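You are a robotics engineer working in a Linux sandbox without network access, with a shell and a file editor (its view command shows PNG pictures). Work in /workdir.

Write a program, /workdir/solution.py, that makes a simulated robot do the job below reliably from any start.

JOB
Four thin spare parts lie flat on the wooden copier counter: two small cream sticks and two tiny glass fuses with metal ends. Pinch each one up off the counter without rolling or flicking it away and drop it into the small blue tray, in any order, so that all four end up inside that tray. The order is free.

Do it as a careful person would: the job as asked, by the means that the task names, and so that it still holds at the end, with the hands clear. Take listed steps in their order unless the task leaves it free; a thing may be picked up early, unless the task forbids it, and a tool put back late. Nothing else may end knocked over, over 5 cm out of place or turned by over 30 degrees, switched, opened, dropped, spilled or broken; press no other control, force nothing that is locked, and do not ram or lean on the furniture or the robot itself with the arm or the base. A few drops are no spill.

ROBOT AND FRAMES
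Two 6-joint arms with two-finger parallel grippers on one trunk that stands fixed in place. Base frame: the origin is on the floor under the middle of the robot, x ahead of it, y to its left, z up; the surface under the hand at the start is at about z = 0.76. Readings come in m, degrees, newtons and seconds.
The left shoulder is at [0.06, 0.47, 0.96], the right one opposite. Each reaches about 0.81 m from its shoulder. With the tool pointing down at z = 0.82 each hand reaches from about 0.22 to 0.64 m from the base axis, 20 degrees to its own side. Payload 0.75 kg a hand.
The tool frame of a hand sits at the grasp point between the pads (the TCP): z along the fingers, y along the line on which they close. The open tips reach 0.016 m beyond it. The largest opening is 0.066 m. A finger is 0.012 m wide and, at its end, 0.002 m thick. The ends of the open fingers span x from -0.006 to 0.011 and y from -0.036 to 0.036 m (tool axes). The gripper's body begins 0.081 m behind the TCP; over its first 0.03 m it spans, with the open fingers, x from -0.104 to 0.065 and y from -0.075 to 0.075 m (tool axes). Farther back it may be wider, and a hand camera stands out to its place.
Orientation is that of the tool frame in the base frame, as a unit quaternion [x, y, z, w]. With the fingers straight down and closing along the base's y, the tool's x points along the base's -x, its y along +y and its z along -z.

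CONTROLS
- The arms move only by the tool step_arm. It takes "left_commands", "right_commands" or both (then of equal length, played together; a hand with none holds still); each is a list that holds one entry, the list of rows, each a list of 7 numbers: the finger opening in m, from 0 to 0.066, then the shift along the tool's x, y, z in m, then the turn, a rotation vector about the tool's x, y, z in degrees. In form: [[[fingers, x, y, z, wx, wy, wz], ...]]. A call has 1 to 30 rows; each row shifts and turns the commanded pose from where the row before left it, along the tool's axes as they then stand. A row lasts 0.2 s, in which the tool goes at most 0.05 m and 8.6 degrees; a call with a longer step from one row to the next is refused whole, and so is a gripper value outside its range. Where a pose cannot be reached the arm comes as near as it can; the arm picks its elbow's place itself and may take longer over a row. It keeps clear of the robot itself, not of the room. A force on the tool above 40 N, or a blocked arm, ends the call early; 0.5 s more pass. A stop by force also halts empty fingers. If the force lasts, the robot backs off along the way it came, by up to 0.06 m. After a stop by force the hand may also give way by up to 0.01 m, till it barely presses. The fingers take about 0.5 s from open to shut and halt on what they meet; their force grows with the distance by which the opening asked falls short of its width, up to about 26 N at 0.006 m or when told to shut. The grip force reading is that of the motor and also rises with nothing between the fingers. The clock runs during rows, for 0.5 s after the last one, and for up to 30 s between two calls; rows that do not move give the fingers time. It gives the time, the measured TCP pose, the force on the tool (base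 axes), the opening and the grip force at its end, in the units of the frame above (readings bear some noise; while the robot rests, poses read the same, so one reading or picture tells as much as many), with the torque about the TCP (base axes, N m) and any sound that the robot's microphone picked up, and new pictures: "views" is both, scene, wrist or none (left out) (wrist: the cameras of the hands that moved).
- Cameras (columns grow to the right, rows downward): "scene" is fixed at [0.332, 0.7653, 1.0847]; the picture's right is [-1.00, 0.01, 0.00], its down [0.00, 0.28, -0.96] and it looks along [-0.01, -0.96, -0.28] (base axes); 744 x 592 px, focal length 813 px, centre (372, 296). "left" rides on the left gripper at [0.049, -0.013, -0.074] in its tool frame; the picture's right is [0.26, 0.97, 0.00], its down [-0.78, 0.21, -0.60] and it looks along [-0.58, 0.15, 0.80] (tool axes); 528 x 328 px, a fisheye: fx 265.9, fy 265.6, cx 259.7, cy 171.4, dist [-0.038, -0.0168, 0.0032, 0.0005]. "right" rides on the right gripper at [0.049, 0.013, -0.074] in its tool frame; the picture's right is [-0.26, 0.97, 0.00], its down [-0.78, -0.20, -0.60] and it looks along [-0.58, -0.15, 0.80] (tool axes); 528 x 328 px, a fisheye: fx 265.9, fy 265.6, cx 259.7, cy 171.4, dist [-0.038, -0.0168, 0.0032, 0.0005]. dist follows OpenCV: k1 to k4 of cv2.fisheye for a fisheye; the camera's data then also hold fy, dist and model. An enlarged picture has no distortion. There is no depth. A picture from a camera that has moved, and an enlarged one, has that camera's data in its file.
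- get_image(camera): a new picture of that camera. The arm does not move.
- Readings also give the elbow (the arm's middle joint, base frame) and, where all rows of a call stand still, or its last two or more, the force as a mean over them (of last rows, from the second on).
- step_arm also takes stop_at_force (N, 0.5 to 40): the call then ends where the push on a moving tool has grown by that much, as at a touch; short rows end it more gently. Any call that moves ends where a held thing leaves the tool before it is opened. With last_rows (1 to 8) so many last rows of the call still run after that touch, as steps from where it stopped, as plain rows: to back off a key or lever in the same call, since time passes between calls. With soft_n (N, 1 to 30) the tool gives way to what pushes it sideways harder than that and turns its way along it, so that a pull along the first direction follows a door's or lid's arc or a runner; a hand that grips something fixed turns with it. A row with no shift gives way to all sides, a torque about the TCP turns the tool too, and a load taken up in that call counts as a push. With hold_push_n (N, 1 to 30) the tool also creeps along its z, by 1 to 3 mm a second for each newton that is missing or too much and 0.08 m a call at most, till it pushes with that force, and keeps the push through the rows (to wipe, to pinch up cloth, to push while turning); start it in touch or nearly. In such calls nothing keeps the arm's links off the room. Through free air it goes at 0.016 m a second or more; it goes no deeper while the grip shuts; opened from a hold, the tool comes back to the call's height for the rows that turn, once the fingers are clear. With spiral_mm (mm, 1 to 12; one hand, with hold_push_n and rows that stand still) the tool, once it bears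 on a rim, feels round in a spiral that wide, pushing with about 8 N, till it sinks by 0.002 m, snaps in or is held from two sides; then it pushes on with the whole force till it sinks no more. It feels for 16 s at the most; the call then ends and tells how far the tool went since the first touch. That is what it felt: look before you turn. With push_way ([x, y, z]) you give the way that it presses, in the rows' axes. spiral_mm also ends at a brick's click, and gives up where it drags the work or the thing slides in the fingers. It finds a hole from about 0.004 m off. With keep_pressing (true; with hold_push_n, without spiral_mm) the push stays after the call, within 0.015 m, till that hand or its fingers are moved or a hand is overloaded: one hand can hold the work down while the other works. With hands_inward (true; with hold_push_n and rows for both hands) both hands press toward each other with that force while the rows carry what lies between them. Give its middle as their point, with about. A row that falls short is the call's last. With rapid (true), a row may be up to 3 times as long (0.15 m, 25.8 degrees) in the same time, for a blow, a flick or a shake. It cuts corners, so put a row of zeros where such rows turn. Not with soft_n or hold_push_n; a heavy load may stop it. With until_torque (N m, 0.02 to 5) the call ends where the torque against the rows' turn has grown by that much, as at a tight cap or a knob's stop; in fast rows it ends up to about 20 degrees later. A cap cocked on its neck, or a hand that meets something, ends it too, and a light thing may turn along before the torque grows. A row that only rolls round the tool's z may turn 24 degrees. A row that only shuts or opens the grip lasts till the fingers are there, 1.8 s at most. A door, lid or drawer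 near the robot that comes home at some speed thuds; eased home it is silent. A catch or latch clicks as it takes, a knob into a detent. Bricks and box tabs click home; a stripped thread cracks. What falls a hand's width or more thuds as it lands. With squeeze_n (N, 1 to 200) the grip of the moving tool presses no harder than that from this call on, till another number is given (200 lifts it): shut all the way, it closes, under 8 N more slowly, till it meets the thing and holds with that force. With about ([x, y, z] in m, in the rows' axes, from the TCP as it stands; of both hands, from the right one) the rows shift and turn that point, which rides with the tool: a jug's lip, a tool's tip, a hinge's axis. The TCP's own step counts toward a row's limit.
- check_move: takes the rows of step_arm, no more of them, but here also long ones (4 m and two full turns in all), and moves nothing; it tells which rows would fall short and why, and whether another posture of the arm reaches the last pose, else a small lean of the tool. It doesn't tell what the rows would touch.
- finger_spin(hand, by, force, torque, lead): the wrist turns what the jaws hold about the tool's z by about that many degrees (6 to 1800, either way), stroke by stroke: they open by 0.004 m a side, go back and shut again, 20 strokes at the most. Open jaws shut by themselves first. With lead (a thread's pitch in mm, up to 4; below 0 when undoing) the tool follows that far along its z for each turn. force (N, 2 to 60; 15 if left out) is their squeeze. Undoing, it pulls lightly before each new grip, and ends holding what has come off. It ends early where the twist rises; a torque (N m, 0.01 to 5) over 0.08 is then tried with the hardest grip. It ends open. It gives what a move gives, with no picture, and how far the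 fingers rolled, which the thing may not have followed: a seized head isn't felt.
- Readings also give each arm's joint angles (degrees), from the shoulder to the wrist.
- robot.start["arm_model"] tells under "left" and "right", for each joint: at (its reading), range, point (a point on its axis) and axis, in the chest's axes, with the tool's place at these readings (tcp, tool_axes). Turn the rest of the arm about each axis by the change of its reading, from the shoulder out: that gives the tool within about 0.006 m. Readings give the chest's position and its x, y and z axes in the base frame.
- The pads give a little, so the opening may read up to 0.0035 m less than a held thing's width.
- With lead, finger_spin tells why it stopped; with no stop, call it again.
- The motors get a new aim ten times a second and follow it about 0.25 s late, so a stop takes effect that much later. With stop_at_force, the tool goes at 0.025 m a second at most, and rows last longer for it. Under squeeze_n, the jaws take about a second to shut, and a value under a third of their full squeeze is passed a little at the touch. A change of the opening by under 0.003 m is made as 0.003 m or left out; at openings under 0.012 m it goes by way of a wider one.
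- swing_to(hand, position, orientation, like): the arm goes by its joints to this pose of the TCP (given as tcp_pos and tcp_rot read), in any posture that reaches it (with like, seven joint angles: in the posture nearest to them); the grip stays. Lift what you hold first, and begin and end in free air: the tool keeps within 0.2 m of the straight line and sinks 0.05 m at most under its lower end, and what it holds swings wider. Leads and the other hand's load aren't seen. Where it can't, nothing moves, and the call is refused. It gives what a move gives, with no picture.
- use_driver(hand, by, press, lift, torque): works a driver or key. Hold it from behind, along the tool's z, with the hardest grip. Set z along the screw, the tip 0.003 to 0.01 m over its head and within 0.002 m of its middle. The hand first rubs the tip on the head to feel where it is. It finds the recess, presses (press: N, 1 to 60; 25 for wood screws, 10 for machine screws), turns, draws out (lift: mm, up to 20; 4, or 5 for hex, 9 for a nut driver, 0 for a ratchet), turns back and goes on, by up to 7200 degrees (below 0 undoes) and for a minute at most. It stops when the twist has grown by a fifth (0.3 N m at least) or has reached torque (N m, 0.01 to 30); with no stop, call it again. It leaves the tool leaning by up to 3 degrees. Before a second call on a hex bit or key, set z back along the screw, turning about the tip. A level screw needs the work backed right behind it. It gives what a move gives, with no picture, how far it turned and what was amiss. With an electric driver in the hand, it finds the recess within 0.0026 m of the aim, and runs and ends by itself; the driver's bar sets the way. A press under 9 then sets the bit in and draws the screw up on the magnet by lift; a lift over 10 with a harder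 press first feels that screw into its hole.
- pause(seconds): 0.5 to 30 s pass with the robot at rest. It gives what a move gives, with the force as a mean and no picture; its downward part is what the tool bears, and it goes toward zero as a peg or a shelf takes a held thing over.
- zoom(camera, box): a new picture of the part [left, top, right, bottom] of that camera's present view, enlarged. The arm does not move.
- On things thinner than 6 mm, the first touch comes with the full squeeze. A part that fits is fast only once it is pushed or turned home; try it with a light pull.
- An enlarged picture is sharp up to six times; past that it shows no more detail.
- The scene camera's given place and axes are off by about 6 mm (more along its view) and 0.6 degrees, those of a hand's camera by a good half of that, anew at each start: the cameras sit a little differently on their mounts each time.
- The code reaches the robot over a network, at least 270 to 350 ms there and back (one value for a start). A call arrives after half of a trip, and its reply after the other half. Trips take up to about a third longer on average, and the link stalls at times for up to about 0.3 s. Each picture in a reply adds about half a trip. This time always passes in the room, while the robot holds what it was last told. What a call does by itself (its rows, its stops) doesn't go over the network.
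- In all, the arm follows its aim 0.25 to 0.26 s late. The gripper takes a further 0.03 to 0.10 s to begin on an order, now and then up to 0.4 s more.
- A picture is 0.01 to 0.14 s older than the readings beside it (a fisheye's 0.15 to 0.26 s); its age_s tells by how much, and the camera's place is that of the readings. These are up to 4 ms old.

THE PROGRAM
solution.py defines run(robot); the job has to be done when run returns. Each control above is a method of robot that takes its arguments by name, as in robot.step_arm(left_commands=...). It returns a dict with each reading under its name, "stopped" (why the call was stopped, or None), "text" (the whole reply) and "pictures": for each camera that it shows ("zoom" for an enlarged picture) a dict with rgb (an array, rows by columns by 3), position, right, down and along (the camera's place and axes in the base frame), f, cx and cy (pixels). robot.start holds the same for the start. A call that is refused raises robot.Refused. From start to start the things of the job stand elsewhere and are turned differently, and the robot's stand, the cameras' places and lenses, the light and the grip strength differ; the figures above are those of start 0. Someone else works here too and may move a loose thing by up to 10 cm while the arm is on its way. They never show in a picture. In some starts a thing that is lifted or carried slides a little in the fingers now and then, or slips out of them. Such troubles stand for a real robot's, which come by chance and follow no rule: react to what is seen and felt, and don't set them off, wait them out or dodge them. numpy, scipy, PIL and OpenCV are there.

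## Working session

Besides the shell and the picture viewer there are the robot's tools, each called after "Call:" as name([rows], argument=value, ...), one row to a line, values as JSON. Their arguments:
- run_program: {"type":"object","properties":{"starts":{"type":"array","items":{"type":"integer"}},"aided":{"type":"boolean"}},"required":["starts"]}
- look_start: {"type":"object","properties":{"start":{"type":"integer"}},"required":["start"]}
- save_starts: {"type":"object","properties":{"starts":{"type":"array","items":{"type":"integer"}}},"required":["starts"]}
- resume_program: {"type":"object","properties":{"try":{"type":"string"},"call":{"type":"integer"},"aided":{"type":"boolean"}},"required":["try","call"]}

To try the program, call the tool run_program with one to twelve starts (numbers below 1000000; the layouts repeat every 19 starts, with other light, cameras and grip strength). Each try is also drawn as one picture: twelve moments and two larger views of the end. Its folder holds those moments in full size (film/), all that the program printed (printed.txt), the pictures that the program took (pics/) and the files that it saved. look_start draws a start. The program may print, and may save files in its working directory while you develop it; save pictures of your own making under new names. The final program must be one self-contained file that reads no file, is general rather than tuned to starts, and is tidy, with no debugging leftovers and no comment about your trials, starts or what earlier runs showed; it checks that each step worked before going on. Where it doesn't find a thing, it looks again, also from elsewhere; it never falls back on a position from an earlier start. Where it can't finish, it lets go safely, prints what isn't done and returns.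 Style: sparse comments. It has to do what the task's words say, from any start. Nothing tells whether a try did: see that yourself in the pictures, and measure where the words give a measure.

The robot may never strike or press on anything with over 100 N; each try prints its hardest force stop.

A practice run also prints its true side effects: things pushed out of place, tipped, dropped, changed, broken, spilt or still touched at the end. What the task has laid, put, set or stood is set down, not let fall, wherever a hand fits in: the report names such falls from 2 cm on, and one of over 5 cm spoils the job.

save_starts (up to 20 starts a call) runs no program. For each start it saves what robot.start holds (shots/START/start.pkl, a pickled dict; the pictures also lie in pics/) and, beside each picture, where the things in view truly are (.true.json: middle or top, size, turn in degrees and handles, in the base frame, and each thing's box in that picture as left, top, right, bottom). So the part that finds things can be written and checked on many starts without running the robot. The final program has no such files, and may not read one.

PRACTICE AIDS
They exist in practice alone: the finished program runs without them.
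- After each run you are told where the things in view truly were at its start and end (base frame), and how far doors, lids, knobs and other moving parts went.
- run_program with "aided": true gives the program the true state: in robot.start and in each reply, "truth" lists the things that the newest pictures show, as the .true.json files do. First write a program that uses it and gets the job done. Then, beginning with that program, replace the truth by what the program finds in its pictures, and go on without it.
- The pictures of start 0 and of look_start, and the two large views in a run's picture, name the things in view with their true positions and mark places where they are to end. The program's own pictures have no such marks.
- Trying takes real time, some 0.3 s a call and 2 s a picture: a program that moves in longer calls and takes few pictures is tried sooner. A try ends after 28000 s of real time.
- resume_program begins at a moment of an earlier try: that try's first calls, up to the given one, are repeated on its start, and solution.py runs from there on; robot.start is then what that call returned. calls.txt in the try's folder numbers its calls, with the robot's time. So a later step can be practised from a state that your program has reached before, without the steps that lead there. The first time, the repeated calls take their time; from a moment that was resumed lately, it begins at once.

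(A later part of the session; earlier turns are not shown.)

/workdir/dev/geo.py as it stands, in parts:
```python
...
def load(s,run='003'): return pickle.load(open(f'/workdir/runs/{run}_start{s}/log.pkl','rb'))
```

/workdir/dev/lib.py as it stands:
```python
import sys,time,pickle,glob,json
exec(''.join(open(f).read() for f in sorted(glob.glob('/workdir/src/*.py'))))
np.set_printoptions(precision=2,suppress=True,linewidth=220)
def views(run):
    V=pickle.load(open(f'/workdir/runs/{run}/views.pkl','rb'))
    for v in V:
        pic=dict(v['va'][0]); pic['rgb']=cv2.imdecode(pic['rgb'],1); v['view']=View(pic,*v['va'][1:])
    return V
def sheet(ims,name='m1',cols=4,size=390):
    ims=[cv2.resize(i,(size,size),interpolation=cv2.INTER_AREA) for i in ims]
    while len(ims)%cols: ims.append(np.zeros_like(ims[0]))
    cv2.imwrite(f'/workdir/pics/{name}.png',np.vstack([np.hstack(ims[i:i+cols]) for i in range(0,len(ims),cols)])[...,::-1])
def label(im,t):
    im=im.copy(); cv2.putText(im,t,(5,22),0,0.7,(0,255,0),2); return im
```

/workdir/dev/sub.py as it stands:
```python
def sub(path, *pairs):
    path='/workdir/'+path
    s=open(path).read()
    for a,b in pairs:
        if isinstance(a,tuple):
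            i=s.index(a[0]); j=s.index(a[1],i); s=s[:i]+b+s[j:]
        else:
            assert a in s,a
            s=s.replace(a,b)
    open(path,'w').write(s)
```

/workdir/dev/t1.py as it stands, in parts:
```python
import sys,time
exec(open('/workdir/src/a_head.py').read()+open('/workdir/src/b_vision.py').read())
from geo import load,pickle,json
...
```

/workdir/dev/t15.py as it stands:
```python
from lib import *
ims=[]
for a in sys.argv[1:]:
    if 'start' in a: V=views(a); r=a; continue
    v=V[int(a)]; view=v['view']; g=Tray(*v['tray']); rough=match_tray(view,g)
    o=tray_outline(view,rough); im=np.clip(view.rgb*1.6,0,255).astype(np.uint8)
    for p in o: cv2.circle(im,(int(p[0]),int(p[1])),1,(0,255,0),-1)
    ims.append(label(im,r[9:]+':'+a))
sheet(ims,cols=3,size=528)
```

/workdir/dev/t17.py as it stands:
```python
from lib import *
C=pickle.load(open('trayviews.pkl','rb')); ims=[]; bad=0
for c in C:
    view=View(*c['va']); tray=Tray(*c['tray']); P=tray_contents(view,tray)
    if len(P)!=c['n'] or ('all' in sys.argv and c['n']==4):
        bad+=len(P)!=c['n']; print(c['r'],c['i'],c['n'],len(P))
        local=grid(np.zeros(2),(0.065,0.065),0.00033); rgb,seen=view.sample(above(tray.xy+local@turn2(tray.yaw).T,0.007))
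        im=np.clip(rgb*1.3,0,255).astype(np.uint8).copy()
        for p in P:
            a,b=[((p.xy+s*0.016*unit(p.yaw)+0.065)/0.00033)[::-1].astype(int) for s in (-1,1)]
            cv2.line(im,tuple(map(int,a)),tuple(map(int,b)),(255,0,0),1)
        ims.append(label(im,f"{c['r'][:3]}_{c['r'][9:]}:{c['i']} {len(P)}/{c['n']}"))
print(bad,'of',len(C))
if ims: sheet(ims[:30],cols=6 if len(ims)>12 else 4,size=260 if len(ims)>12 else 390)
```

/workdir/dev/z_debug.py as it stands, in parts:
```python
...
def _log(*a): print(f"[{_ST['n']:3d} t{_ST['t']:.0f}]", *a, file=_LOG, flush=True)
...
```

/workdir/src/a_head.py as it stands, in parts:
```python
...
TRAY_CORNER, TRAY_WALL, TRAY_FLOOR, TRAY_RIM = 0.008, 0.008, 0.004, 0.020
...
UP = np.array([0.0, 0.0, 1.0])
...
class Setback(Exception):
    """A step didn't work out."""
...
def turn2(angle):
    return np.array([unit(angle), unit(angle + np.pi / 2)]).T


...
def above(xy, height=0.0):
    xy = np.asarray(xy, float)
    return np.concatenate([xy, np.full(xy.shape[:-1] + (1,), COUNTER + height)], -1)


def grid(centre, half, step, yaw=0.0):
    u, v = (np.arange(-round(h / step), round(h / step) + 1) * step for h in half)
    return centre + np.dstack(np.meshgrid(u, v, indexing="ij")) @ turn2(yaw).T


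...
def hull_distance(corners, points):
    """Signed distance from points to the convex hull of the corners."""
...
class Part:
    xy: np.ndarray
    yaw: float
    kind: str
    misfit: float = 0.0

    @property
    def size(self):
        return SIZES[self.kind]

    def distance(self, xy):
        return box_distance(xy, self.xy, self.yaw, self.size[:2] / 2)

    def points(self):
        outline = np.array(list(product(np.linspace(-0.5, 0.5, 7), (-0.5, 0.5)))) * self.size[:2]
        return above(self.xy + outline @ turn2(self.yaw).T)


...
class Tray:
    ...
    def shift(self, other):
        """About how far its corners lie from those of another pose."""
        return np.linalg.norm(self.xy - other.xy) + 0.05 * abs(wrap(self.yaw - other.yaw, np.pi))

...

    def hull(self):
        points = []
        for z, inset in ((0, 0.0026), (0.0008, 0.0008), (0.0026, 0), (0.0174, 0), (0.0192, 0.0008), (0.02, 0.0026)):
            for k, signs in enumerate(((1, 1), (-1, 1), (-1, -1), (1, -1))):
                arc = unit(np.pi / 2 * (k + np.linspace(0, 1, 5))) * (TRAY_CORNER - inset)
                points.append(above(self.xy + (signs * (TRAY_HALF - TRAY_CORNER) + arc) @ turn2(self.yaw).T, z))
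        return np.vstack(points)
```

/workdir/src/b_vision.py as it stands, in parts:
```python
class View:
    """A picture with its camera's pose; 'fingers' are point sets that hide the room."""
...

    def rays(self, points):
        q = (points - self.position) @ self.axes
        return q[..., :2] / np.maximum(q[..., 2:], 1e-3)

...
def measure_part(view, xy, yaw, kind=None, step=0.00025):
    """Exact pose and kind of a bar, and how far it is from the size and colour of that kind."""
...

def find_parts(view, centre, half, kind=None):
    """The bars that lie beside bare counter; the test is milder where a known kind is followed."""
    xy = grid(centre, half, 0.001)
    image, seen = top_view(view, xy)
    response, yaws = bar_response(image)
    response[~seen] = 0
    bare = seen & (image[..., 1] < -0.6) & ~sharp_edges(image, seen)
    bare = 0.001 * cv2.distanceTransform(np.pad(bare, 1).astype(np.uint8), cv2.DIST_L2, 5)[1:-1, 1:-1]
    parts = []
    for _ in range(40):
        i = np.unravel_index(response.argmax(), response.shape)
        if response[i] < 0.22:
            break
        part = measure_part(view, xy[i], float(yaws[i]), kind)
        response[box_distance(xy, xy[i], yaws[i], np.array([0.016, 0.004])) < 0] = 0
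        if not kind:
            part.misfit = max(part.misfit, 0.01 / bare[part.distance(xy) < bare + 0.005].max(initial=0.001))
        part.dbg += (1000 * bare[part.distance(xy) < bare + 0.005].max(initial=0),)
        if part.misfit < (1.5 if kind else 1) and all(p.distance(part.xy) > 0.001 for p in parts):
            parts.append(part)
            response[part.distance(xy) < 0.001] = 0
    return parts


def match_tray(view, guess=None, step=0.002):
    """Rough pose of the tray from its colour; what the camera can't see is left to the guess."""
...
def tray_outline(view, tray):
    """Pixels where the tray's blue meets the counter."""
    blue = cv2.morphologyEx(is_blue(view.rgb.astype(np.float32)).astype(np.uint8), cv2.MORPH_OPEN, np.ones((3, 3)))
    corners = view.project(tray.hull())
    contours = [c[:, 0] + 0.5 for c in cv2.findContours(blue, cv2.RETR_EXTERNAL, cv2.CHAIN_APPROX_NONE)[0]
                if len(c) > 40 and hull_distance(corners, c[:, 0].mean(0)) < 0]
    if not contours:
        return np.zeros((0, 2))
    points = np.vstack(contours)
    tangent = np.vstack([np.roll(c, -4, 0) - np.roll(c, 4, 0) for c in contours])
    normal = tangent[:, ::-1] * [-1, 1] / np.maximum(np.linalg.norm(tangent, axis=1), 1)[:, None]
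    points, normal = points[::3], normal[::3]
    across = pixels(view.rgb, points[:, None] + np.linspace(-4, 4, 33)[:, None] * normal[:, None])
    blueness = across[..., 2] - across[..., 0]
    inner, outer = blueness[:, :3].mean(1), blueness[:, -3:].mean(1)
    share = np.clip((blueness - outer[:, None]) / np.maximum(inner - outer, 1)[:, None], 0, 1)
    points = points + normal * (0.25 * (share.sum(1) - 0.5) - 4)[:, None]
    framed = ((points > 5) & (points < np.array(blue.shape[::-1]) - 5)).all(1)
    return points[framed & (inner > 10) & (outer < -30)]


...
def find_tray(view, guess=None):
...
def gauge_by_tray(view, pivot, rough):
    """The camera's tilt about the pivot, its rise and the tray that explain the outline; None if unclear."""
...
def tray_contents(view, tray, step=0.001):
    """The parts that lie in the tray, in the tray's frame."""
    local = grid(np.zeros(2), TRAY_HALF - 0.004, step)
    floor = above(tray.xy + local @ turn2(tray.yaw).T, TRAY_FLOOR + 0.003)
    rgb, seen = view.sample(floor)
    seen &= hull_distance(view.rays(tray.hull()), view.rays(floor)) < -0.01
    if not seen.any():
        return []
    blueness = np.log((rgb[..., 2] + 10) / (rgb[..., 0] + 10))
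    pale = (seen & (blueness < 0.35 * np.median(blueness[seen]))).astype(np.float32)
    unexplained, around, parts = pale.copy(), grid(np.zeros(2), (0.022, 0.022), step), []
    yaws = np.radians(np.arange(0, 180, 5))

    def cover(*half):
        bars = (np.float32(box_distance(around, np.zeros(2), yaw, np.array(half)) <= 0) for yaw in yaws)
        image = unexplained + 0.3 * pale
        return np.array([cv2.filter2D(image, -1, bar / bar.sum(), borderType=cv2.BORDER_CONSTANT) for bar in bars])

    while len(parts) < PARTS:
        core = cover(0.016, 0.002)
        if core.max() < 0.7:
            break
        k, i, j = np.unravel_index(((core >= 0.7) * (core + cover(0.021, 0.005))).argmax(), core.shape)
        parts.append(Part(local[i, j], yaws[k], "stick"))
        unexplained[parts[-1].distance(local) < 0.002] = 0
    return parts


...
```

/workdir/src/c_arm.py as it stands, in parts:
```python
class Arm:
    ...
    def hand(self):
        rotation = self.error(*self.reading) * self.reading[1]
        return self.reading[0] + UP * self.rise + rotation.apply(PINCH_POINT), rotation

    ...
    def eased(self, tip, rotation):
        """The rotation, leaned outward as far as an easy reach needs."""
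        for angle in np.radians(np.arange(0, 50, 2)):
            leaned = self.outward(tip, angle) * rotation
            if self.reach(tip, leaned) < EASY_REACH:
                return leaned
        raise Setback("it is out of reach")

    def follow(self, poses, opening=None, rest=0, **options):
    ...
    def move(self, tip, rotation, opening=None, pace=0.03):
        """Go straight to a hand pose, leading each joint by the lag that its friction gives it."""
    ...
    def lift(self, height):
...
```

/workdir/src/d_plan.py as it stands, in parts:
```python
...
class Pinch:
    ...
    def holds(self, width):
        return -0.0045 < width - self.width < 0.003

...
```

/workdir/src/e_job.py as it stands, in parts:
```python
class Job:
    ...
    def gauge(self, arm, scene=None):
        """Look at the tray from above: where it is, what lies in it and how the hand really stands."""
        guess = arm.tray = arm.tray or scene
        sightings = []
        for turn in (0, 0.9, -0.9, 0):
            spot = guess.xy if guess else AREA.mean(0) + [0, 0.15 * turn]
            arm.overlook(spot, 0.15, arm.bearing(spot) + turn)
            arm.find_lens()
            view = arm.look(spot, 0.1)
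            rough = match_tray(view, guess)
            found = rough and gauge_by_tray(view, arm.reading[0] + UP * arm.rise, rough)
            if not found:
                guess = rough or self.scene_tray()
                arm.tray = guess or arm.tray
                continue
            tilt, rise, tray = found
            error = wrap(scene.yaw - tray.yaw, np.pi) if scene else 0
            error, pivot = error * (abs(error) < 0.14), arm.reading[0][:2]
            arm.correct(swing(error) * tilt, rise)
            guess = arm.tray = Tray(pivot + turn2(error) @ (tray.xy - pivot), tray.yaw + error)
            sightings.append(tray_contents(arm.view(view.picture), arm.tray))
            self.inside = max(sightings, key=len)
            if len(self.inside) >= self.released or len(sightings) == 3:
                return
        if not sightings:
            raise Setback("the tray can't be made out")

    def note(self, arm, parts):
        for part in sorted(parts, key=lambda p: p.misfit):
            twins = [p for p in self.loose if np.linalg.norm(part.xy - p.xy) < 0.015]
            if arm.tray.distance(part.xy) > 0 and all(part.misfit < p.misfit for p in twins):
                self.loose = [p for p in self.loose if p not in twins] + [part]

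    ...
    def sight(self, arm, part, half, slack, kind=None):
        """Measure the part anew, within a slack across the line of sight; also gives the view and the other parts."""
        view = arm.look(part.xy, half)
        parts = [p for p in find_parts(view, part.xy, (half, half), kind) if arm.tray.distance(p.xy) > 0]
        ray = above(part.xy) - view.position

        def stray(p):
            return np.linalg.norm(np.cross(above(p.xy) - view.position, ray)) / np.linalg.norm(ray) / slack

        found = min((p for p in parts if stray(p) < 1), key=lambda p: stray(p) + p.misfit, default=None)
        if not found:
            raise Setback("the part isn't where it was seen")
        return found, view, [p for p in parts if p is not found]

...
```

View /workdir/pics/m1.png

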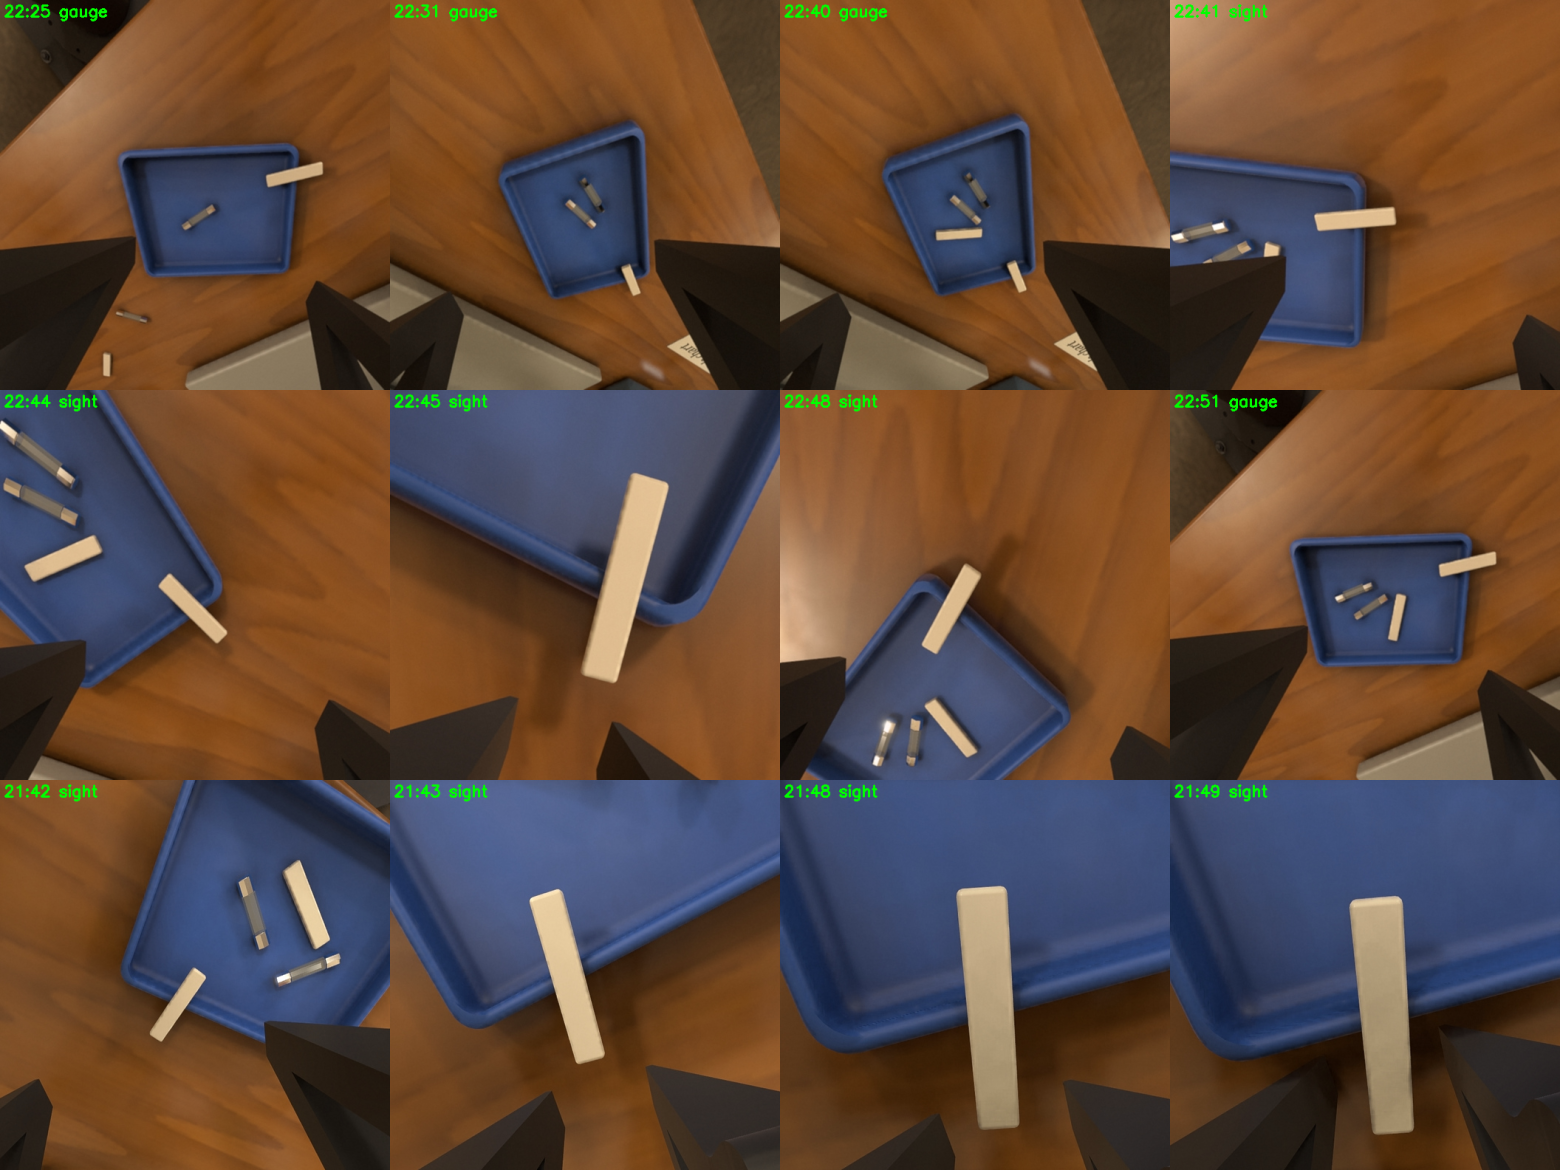

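```bash
cd /workdir/dev; cp -r ../src src_011; python3 - <<'E'
from sub import sub
sub('src/a_head.py',("    misfit: float = 0.0\n","    misfit: float = 0.0\n    level: float = 0.0\n"),
("        return above(self.xy + outline @ turn2(self.yaw).T)\n","        return above(self.xy + outline @ turn2(self.yaw).T, self.level)\n"),
("    def rays(self, points):",'''    def lowered(self, level):
        """The view in which this level stands in for the counter."""
        return View(self.picture, self.position - UP * level, self.axes, [f - UP * level for f in self.fingers])

    def rays(self, points):'''),
("    def hull(self):",'''    def bears(self, part):
        """Whether the part reaches across the rim."""
        distance = self.distance(part.points()[:, :2])
        return distance.min() < -TRAY_WALL and distance.max() > 0.004

    def hull(self):'''))
sub('src/b_vision.py',('''def find_parts(view, centre, half, kind=None):
    """The bars that lie beside bare counter; the test is milder where a known kind is followed."""
    xy = grid(centre, half, 0.001)
''','''def find_parts(view, centre, half, kind=None, level=0.0):
    """The bars that lie beside bare counter; the test is milder where a known kind is followed."""
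    view, xy = view.lowered(level), grid(centre, half, 0.001)
'''),
("        part = measure_part(view, xy[i], float(yaws[i]), kind)\n","        part = measure_part(view, xy[i], float(yaws[i]), kind)\n        part.level = level\n"),
("        parts.append(Part(local[i, j], yaws[k], \"stick\"))\n","        parts.append(Part(local[i, j], yaws[k], \"stick\"))\n        parts[-1].dbg = (core[k, i, j],)  # part.dbg\n"))
E
cat > t19.py <<'E'
from lib import *
C=pickle.load(open('trayviews.pkl','rb')); cores=[]; t0=time.time()
for c in C:
    view=View(*c['va']); tray=Tray(*c['tray']); P=tray_contents(view,tray)
    cores+=[(round(float(p.dbg[0]),2),c['r'],c['i']) for p in P]
    Q=[p for p in find_parts(view,tray.xy,(0.1,0.1),level=TRAY_RIM) if tray.bears(p)]
    if Q: print('false perched',c['r'],c['i'])
print(sorted(cores)[:14],time.time()-t0)
for r,Z in (('011_start22',(25,31,40,51)),('011_start21',(32,41)),('011_start28',(36,49,50,53)),('011_start23',(33,))):
    V=views(r)
    for z in Z:
        v=V[z]; view=v['view']; pivot=v['tip']+UP*0.016
        tilt,rise,tray=gauge_by_tray(view,pivot,match_tray(view,Tray(*v['tray'])))
        mv=lambda p: pivot+tilt.apply(p-pivot)+UP*rise
        view=View(view.picture,mv(view.position),tilt.as_matrix()@view.axes,[mv(f) for f in view.fingers])
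        print(r,z,[round(float(p.dbg[0]),2) for p in tray_contents(view,tray)],[(p.kind,p.xy*1000,round(np.degrees(p.yaw)),round(p.misfit,2),tray.bears(p)) for p in find_parts(view,tray.xy,(0.1,0.1),level=TRAY_RIM)])
E
python3 t19.py; python3 show.py 011_start28 36 39 49 53 56 57 58 59
```

```text
Traceback (most recent call last):
  File "<stdin>", line 2, in <module>
  File "/workdir/dev/sub.py", line 8, in sub
    assert a in s,a
           ^^^^^^
AssertionError:     def rays(self, points):
Traceback (most recent call last):
  File "/workdir/dev/t19.py", line 6, in <module>
    Q=[p for p in find_parts(view,tray.xy,(0.1,0.1),level=TRAY_RIM) if tray.bears(p)]
                  ~~~~~~~~~~^^^^^^^^^^^^^^^^^^^^^^^^^^^^^^^^^^^^^^^
TypeError: find_parts() got an unexpected keyword argument 'level'
```

View /workdir/pics/m1.png

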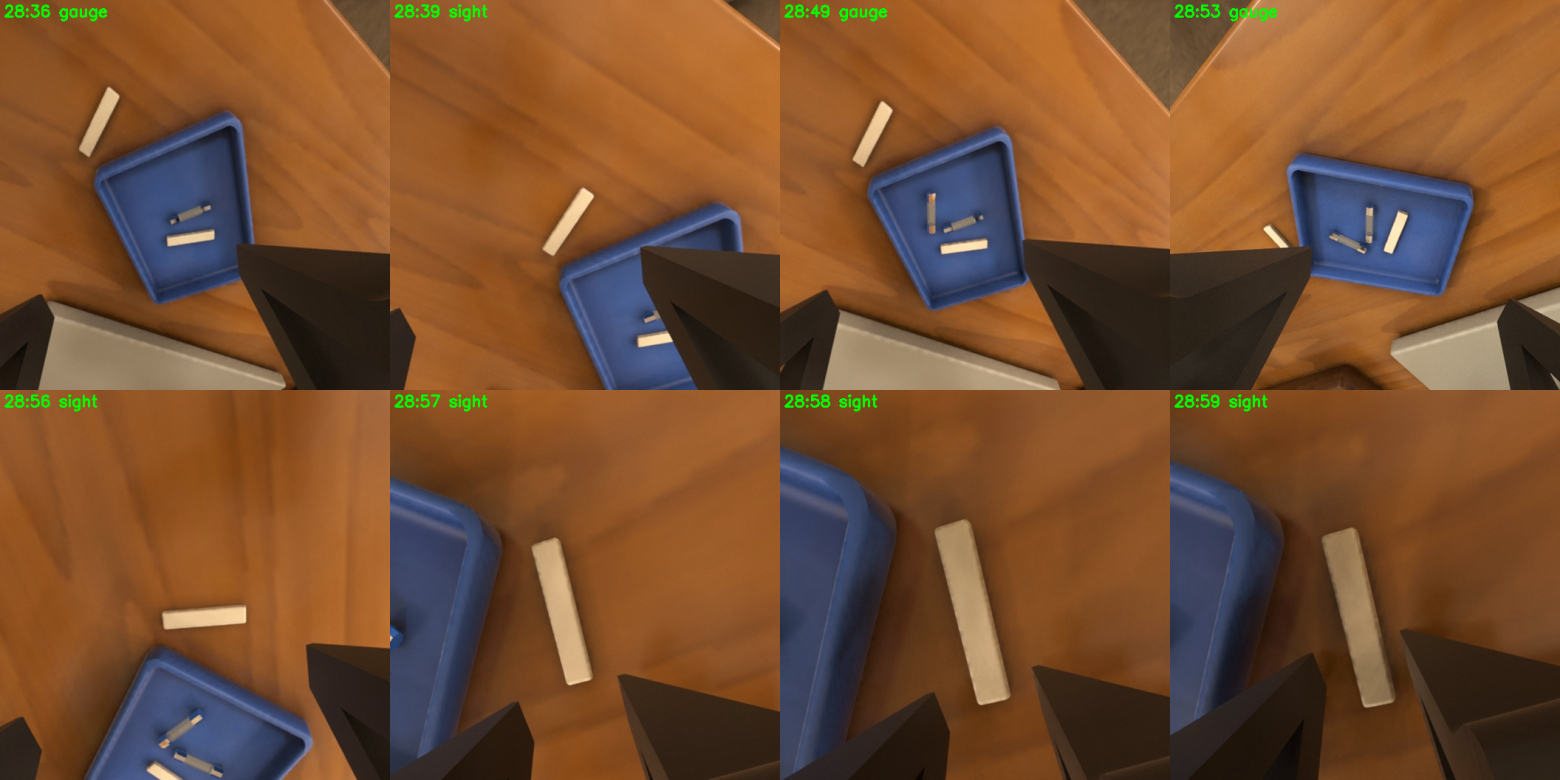

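```bash
cd /workdir/dev; grep -n "^class \|^def " ../src/a_head.py ../src/b_vision.py | head -20; grep -n "zoom 39" -B6 -A6 ../runs/011_start28/log.txt | cut -c1-260; grep -n "zoom 36" -A4 ../runs/011_start28/log.txt | cut -c1-200; cat sub.py; diff -r ../src src_011
```

```text
../src/a_head.py:40:class Setback(Exception):
../src/a_head.py:44:def unit(angle):
../src/a_head.py:48:def turn2(angle):
../src/a_head.py:52:def swing(angle):
../src/a_head.py:56:def wrap(angle, period=2 * np.pi):
../src/a_head.py:60:def above(xy, height=0.0):
../src/a_head.py:65:def grid(centre, half, step, yaw=0.0):
../src/a_head.py:70:def box_distance(xy, centre, yaw, half, corner=0.0):
../src/a_head.py:76:def hull_distance(corners, points):
../src/a_head.py:86:def finger_points(opening, side, heights):
../src/a_head.py:94:class Part:
../src/a_head.py:113:class Try:
../src/a_head.py:120:class Tray:
../src/b_vision.py:1:class View:
../src/b_vision.py:38:def pixels(image, uv):
../src/b_vision.py:44:def is_blue(rgb):
../src/b_vision.py:48:def is_wood(rgb):
../src/b_vision.py:53:def top_view(view, xy, height=0.003):
../src/b_vision.py:63:def bar_response(image):
../src/b_vision.py:85:def edge_pair(profile, step):
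290-[151 t274] >> fetch (., stick[ 490.2 -105. ] y-7 m0.32 [40.75  9.    0.93  0.61 -0.42 -1.21  0.    0.07 40.    0.22  0.03 66.36])
291-[151 t274]    plan_pinch -> pinch yaw-7 lean45 roll-3 skew-0.4 off[-9.2 -1.2  4.1] w8 open23 cost20.7
292-[151 t274]    plan_pinch -> pinch yaw-7 lean15 roll3 skew0 off[-9.   0.   1.9] w8 open22 cost2.3
293-[151 t274] >> carry (., right, stick[ 490.2 -105. ] y-7 m0.32 [40.75  9.    0.93  0.61 -0.42 -1.21  0.    0.07 40.    0.22  0.03 66.36])
294-[151 t274] >> approach (., right, stick[ 490.2 -105. ] y-7 m0.32 [40.75  9.    0.93  0.61 -0.42 -1.21  0.    0.07 40.    0.22  0.03 66.36])
295-[152 t281]       move r [ 481.9 -133.   120. ] R[40.3 -2.   0. ] miss [ 0.7 -1.7 -0.4] D0.550 F [-14.  -11.1  -0.4] w65.9 g0.0
296:[153 t281]       zoom 39 sight/approach/carry/attempt/fetch
297-[153 t281]    find_parts -> (stick[ 489.7 -105.5] y-6 m0.34 [40.5   9.    0.89  0.54 -0.42 -1.19  0.    0.05 40.25  0.23  0.03 35.  ])
298-[153 t281]    find_tray -> tray[ 501.2 -100.5] y96.1
299-[153 t281]    plan_pinch -> None
300-[153 t281] !! approach there is no room to pinch the part
301-[153 t281] !! carry there is no room to pinch the part
302-[153 t281] >> let_go (., right)
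280:[147 t264]       zoom 36 gauge/attempt/fetch
281-[147 t264]    correct right [ 2.3  1.4 -2.1] rise-2.5 lens [ 42.1  15.9 -87. ]
282-[147 t264]    tray_contents -> (stick[12.  2.] y75 m0.00 [0], stick[-9.  7.] y90 m0.00 [0])
283-[147 t264] >> look_around (., right, [500.9 -86.4])
284-[148 t267]       move r [ 466.6 -137.3  200. ] R[41. -4.  0.] miss [ 0.1 -2.  -0.8] D0.555 F [ 0.2 -0.2 -8. ] w65.9 g0.0
def sub(path, *pairs):
    path='/workdir/'+path
    s=open(path).read()
    for a,b in pairs:
        if isinstance(a,tuple):
            i=s.index(a[0]); j=s.index(a[1],i); s=s[:i]+b+s[j:]
        else:
            assert a in s,a
            s=s.replace(a,b)
    open(path,'w').write(s)
```

```bash
cd /workdir/dev; cat > t20.py <<'E'
from lib import *
f=lambda t: t and f'{t.xy*1000} {np.degrees(t.yaw):.0f}'
V=views('011_start28'); v=V[39]; g=Tray(*v['tray']); r=match_tray(v['view'],g); print(f(g),f(r),len(tray_outline(v['view'],r)),f(find_tray(v['view'],g)))
L=pickle.load(open('layouts.pkl','rb'))
for run in ('009','010','011'):
  for d in sorted(glob.glob(f'/workdir/runs/{run}*')):
    r_=d.split('/')[-1]; V=views(r_)
    for i,v in enumerate(V[:70]):
        if v['tag'].startswith('put') or (v['tag'].startswith('sight/approach') and v['tip'][2]>0.85):
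            g=Tray(*v['tray']); r=match_tray(v['view'],g); t=find_tray(v['view'],g)
            if t and (t.shift(g)>0.007 or r.shift(g)>0.012): print(r_,i,v['tag'][:5],'rough',round(r.shift(g)*1000),'fit',round(t.shift(g)*1000),'n',len(tray_outline(v['view'],r)))
E
time python3 t20.py
```

```text
[520.71 -17.2 ] 50 [520. -20.] 50 127 [493.45 -18.96] 97
009_start33 19 put/c rough 13 fit 4 n 109
009_start33 39 sight rough 6 fit 32 n 88
009_start34 10 put/c rough 22 fit 15 n 152
009_start34 32 put/c rough 25 fit 19 n 153
010_start23 53 put/c rough 27 fit 32 n 313
010_start28 15 put/c rough 7 fit 7 n 151
010_start33 21 put/c rough 0 fit 14 n 110
010_start33 28 put/c rough 12 fit 6 n 126
010_start33 34 put/c rough 6 fit 11 n 125
010_start33 44 put/c rough 4 fit 7 n 181
010_start34 19 put/c rough 13 fit 5 n 112
010_start34 29 sight rough 4 fit 29 n 53
010_start34 33 put/c rough 33 fit 32 n 318
011_start21 25 put/_ rough 90 fit 95 n 223
011_start21 39 put/_ rough 10 fit 10 n 133
011_start22 38 put/_ rough 95 fit 98 n 172
011_start22 41 sight rough 6 fit 55 n 145
011_start23 25 put/_ rough 94 fit 100 n 163
011_start23 26 put/_ rough 8 fit 8 n 183
011_start28 29 put/_ rough 90 fit 97 n 158
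011_start28 39 sight rough 3 fit 68 n 127
011_start28 46 put/_ rough 103 fit 105 n 195
011_start28 47 put/_ rough 99 fit 99 n 101
011_start28 56 sight rough 1 fit 108 n 41
011_start28 60 put/_ rough 102 fit 106 n 202
real	2m27.076s
user	2m26.425s
sys	0m0.803s
```

```bash
cd /workdir/dev; python3 t15.py 011_start28 39 56 010_start34 29 009_start33 39 010_start33 21 34
```

```text
(no output)
```

View /workdir/pics/m1.png

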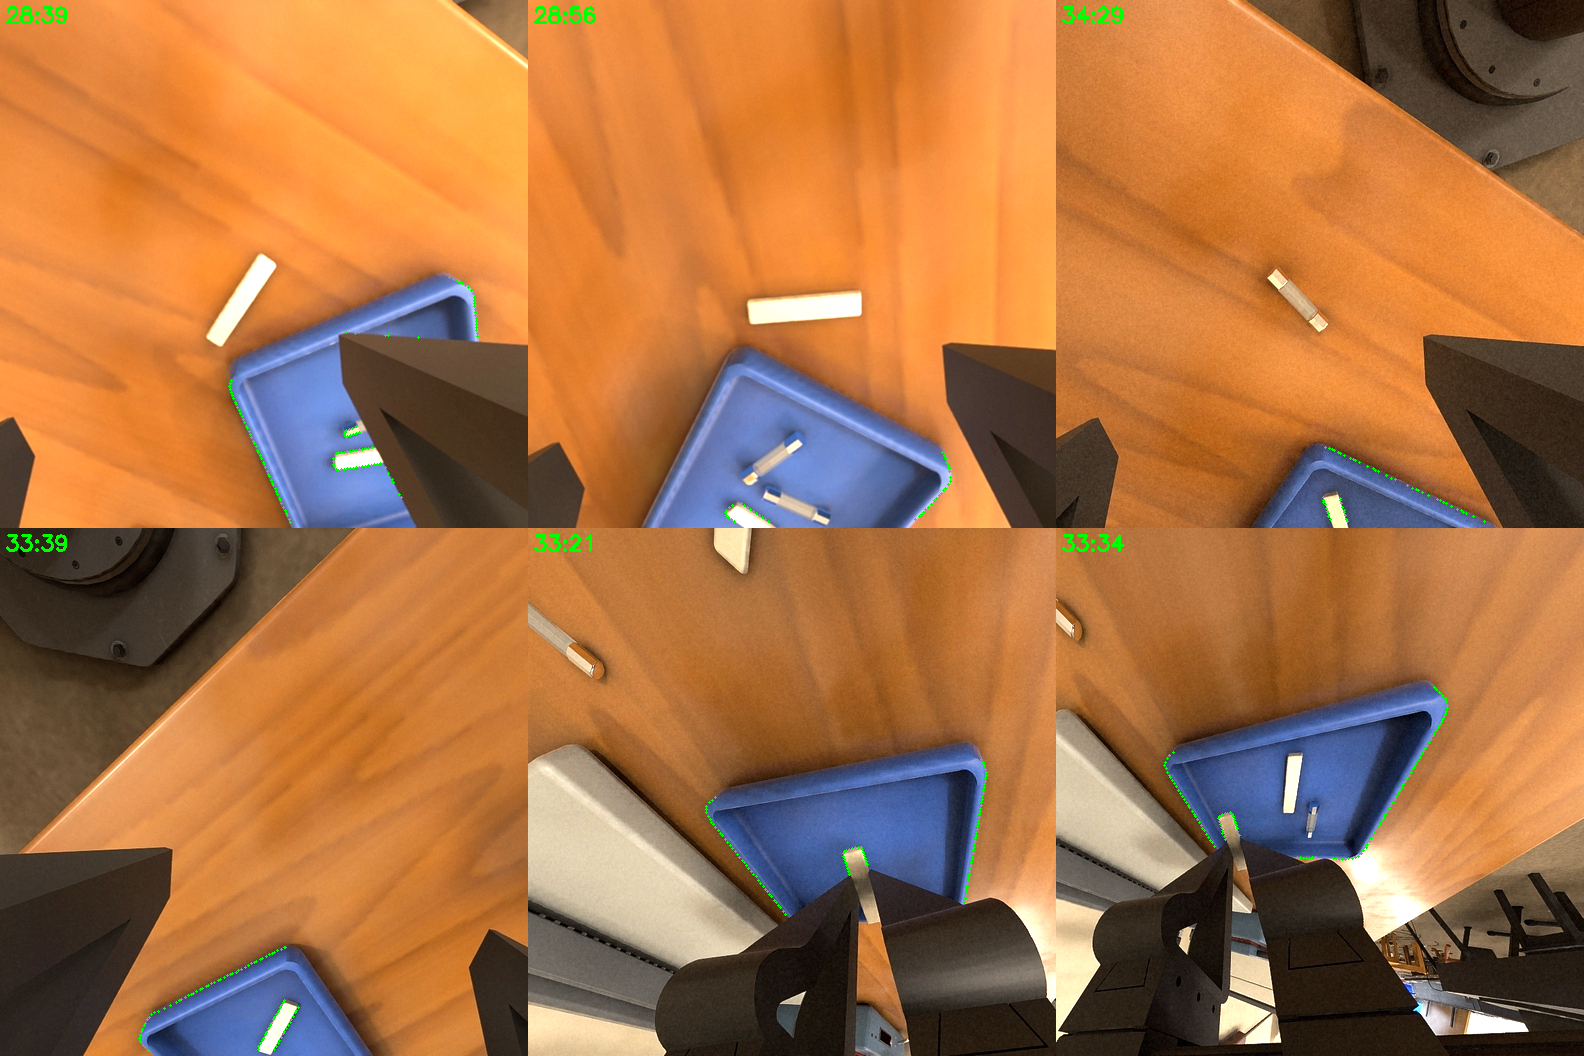

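```bash
cd /workdir/dev; python3 - <<'E'
from sub import sub
sub('src/a_head.py',("    misfit: float = 0.0\n","    misfit: float = 0.0\n    level: float = 0.0\n"),
("        return above(self.xy + outline @ turn2(self.yaw).T)\n","        return above(self.xy + outline @ turn2(self.yaw).T, self.level)\n"),
("    def hull(self):",'''    def bears(self, part):
        """Whether the part reaches across the rim."""
        distance = self.distance(part.points()[:, :2])
        return distance.min() < -TRAY_WALL and distance.max() > 0.004

    def hull(self):'''))
sub('src/b_vision.py',("    def rays(self, points):",'''    def lowered(self, level):
        """The view in which this level stands in for the counter."""
        return View(self.picture, self.position - UP * level, self.axes, [f - UP * level for f in self.fingers])

    def rays(self, points):'''),
('''def find_parts(view, centre, half, kind=None):
    """The bars that lie beside bare counter; the test is milder where a known kind is followed."""
    xy = grid(centre, half, 0.001)
''','''def find_parts(view, centre, half, kind=None, level=0.0):
    """The bars that lie beside bare counter; the test is milder where a known kind is followed."""
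    view, xy = view.lowered(level), grid(centre, half, 0.001)
'''),
("        part = measure_part(view, xy[i], float(yaws[i]), kind)\n","        part = measure_part(view, xy[i], float(yaws[i]), kind)\n        part.level = level\n"),
("        parts.append(Part(local[i, j], yaws[k], \"stick\"))\n","        parts.append(Part(local[i, j], yaws[k], \"stick\"))\n        parts[-1].dbg = (core[k, i, j],)  # part.dbg\n"),
("    points, normal = points[::3], normal[::3]\n","    convex = hull_distance(points, points) > -3\n    points, normal = points[convex][::3], normal[convex][::3]\n"))
E
(python3 t19.py > t19.out &) ; time python3 t20.py; cat t19.out
```

```text
[520.71 -17.2 ] 50 [520. -20.] 50 71 [520.46 -16.88] 50
009_start33 19 put/c rough 13 fit 4 n 68
009_start34 10 put/c rough 22 fit 15 n 122
009_start34 32 put/c rough 25 fit 19 n 151
010_start23 53 put/c rough 27 fit 24 n 194
010_start28 15 put/c rough 7 fit 7 n 125
010_start33 21 put/c rough 0 fit 10 n 88
010_start33 28 put/c rough 12 fit 6 n 106
010_start33 34 put/c rough 6 fit 11 n 104
010_start33 44 put/c rough 4 fit 7 n 179
010_start34 19 put/c rough 13 fit 5 n 91
010_start34 33 put/c rough 33 fit 32 n 251
011_start21 25 put/_ rough 90 fit 95 n 223
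011_start21 39 put/_ rough 10 fit 10 n 123
011_start22 38 put/_ rough 95 fit 98 n 172
011_start22 41 sight rough 6 fit 7 n 64
011_start23 25 put/_ rough 94 fit 100 n 137
011_start23 26 put/_ rough 8 fit 8 n 143
011_start28 19 put/_ rough 3 fit 8 n 134
011_start28 29 put/_ rough 90 fit 97 n 158
011_start28 46 put/_ rough 103 fit 105 n 116
011_start28 47 put/_ rough 99 fit 99 n 100
011_start28 60 put/_ rough 102 fit 107 n 133
real	2m31.329s
user	2m29.774s
sys	0m0.946s
```

```bash
cd /workdir/dev; sleep 45; cat t19.out
```

```text
(no output)
```

```bash
cd /workdir/dev; while pgrep -f t19.py >/dev/null; do sleep 5; done; cat t19.out
```

```text
false perched 008_start10 1
false perched 010_start34 2
[(1.04, '009_start22', 44), (1.06, '008_start13', 40), (1.12, '008_start13', 18), (1.13, '008_start13', 17), (1.13, '008_start13', 39), (1.16, '008_start13', 32), (1.16, '010_start33', 36), (1.16, '010_start33', 45), (1.17, '008_start13', 39), (1.18, '008_start13', 41), (1.19, '008_start13', 40), (1.19, '009_start20', 37), (1.19, '009_start31', 38), (1.19, '009_start33', 48)] 702.1834225654602
011_start22 25 [1.3, 0.83] [('stick', array([414.1 , 158.99]), 70, np.float32(0.48), np.True_)]
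011_start22 31 [1.3, 1.28] [('stick', array([415.18, 152.67]), 70, np.float32(0.43), np.True_)]
011_start22 40 [1.3, 1.29, 1.25] [('stick', array([415.26, 152.34]), 70, np.float32(0.43), np.True_)]
011_start22 51 [1.3, 1.3, 1.3, 0.83] [('stick', array([413.51, 158.79]), 71, np.float32(0.48), np.True_)]
011_start21 32 [1.3, 1.3] [('stick', array([ 443.36, -113.07]), -5, np.float32(0.4), np.True_)]
011_start21 41 [1.3, 1.3, 1.24] [('stick', array([ 437.45, -119.59]), -6, np.float32(0.4), np.True_)]
011_start28 36 [1.3, 1.2] [('stick', array([ 484.23, -105.84]), -7, np.float64(0.49), np.False_)]
011_start28 49 [1.3, 1.3, 1.2] [('stick', array([ 483.74, -104.47]), -6, np.float64(0.45), np.False_)]
011_start28 50 [1.3, 1.3, 1.21] [('stick', array([ 483.44, -105.49]), -7, np.float64(0.45), np.False_)]
011_start28 53 [1.3, 1.3, 1.3] [('fuse', array([484.7 , -87.04]), -7, np.float64(0.63), np.False_)]
011_start23 33 [1.3, 1.3, 1.29] []
```

```bash
cd /workdir/dev; python3 - <<'E'
from sub import sub
sub('src/b_vision.py',("        parts[-1].dbg = (core[k, i, j],)  # part.dbg\n",""),
('''        core = cover(0.016, 0.002)
        if core.max() < 0.7:
            break
        k, i, j = np.unravel_index(((core >= 0.7) * (core + cover(0.021, 0.005))).argmax(), core.shape)
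''','''        core = cover(0.016, 0.002)
        score = np.where(core > 0.9, core + cover(0.021, 0.005), 0)
        if not score.any():
            break
        k, i, j = np.unravel_index(score.argmax(), score.shape)
'''))
sub('src/d_plan.py',("        return -0.0045 < width - self.width < 0.003","        return max(self.width - 0.006, 0.002) < width < self.width + 0.003"))
sub('src/e_job.py',('''            sightings.append(tray_contents(arm.view(view.picture), arm.tray))
            self.inside = max(sightings, key=len)
''','''            view = arm.view(view.picture)
            sightings.append(tray_contents(view, arm.tray))
            self.inside = max(sightings, key=len)
            if len(self.inside) < self.lifted:
                self.note(arm, filter(arm.tray.bears, find_parts(view, arm.tray.xy, (0.1, 0.1), level=TRAY_RIM)))
'''),
("if arm.tray.distance(part.xy) > 0 and all(","if arm.tray.distance(part.xy) > -part.level and all("),
('''        parts = [p for p in find_parts(view, part.xy, (half, half), kind) if arm.tray.distance(p.xy) > 0]
        ray = above(part.xy) - view.position
''','''        parts = find_parts(view, part.xy, (half, half), kind, part.level)
        parts = [p for p in parts if arm.tray.distance(p.xy) > -p.level]
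        ray = above(part.xy, part.level) - view.position
'''),
("            return np.linalg.norm(np.cross(above(p.xy) - view.position, ray)) / np.linalg.norm(ray) / slack",
 "            return np.linalg.norm(np.cross(np.r_[p.xy - part.xy, 0], ray)) / np.linalg.norm(ray) / slack"))
E
python3 t17.py | tail -5
cat > x_rim.py <<'E'


# ---- staged troubles, for development only ----
_put0, _cnt = Job.put, [0]
def _put(self, arm, pinch, held, clutter):
    _cnt[0] += 1
    if _cnt[0] in (1, 4):
        tip, rotation = arm.hand(); way = tip[:2] - arm.tray.xy
        line = arm.tray.xy + np.linspace(0, 1, 200)[:, None] * way
        xy = line[np.abs(arm.tray.distance(line) - (-0.003 if _cnt[0] == 1 else 0.003)).argmin()]
        goal = above(xy - rotation.apply(held)[:, :2].mean(0), 0.03)
        arm.move(goal + UP * 0.015, arm.eased(goal, rotation), pace=0.02); arm.move(goal, arm.eased(goal, rotation), pace=0.02)
        arm.follow([], pinch.width + 0.008, rest=3); arm.lift(0.06); arm.follow([], 0, rest=6)
        _log("STAGED slip at", xy * 1000); raise Setback("staged slip")
    return _put0(self, arm, pinch, held, clutter)
Job.put = _put
E
cd ..; ./build.sh dev/x_rim.py; cd dev; python3 show.py 008_start10 1 010_start34 2
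```

```text
0 of 210
1148 solution.py
```

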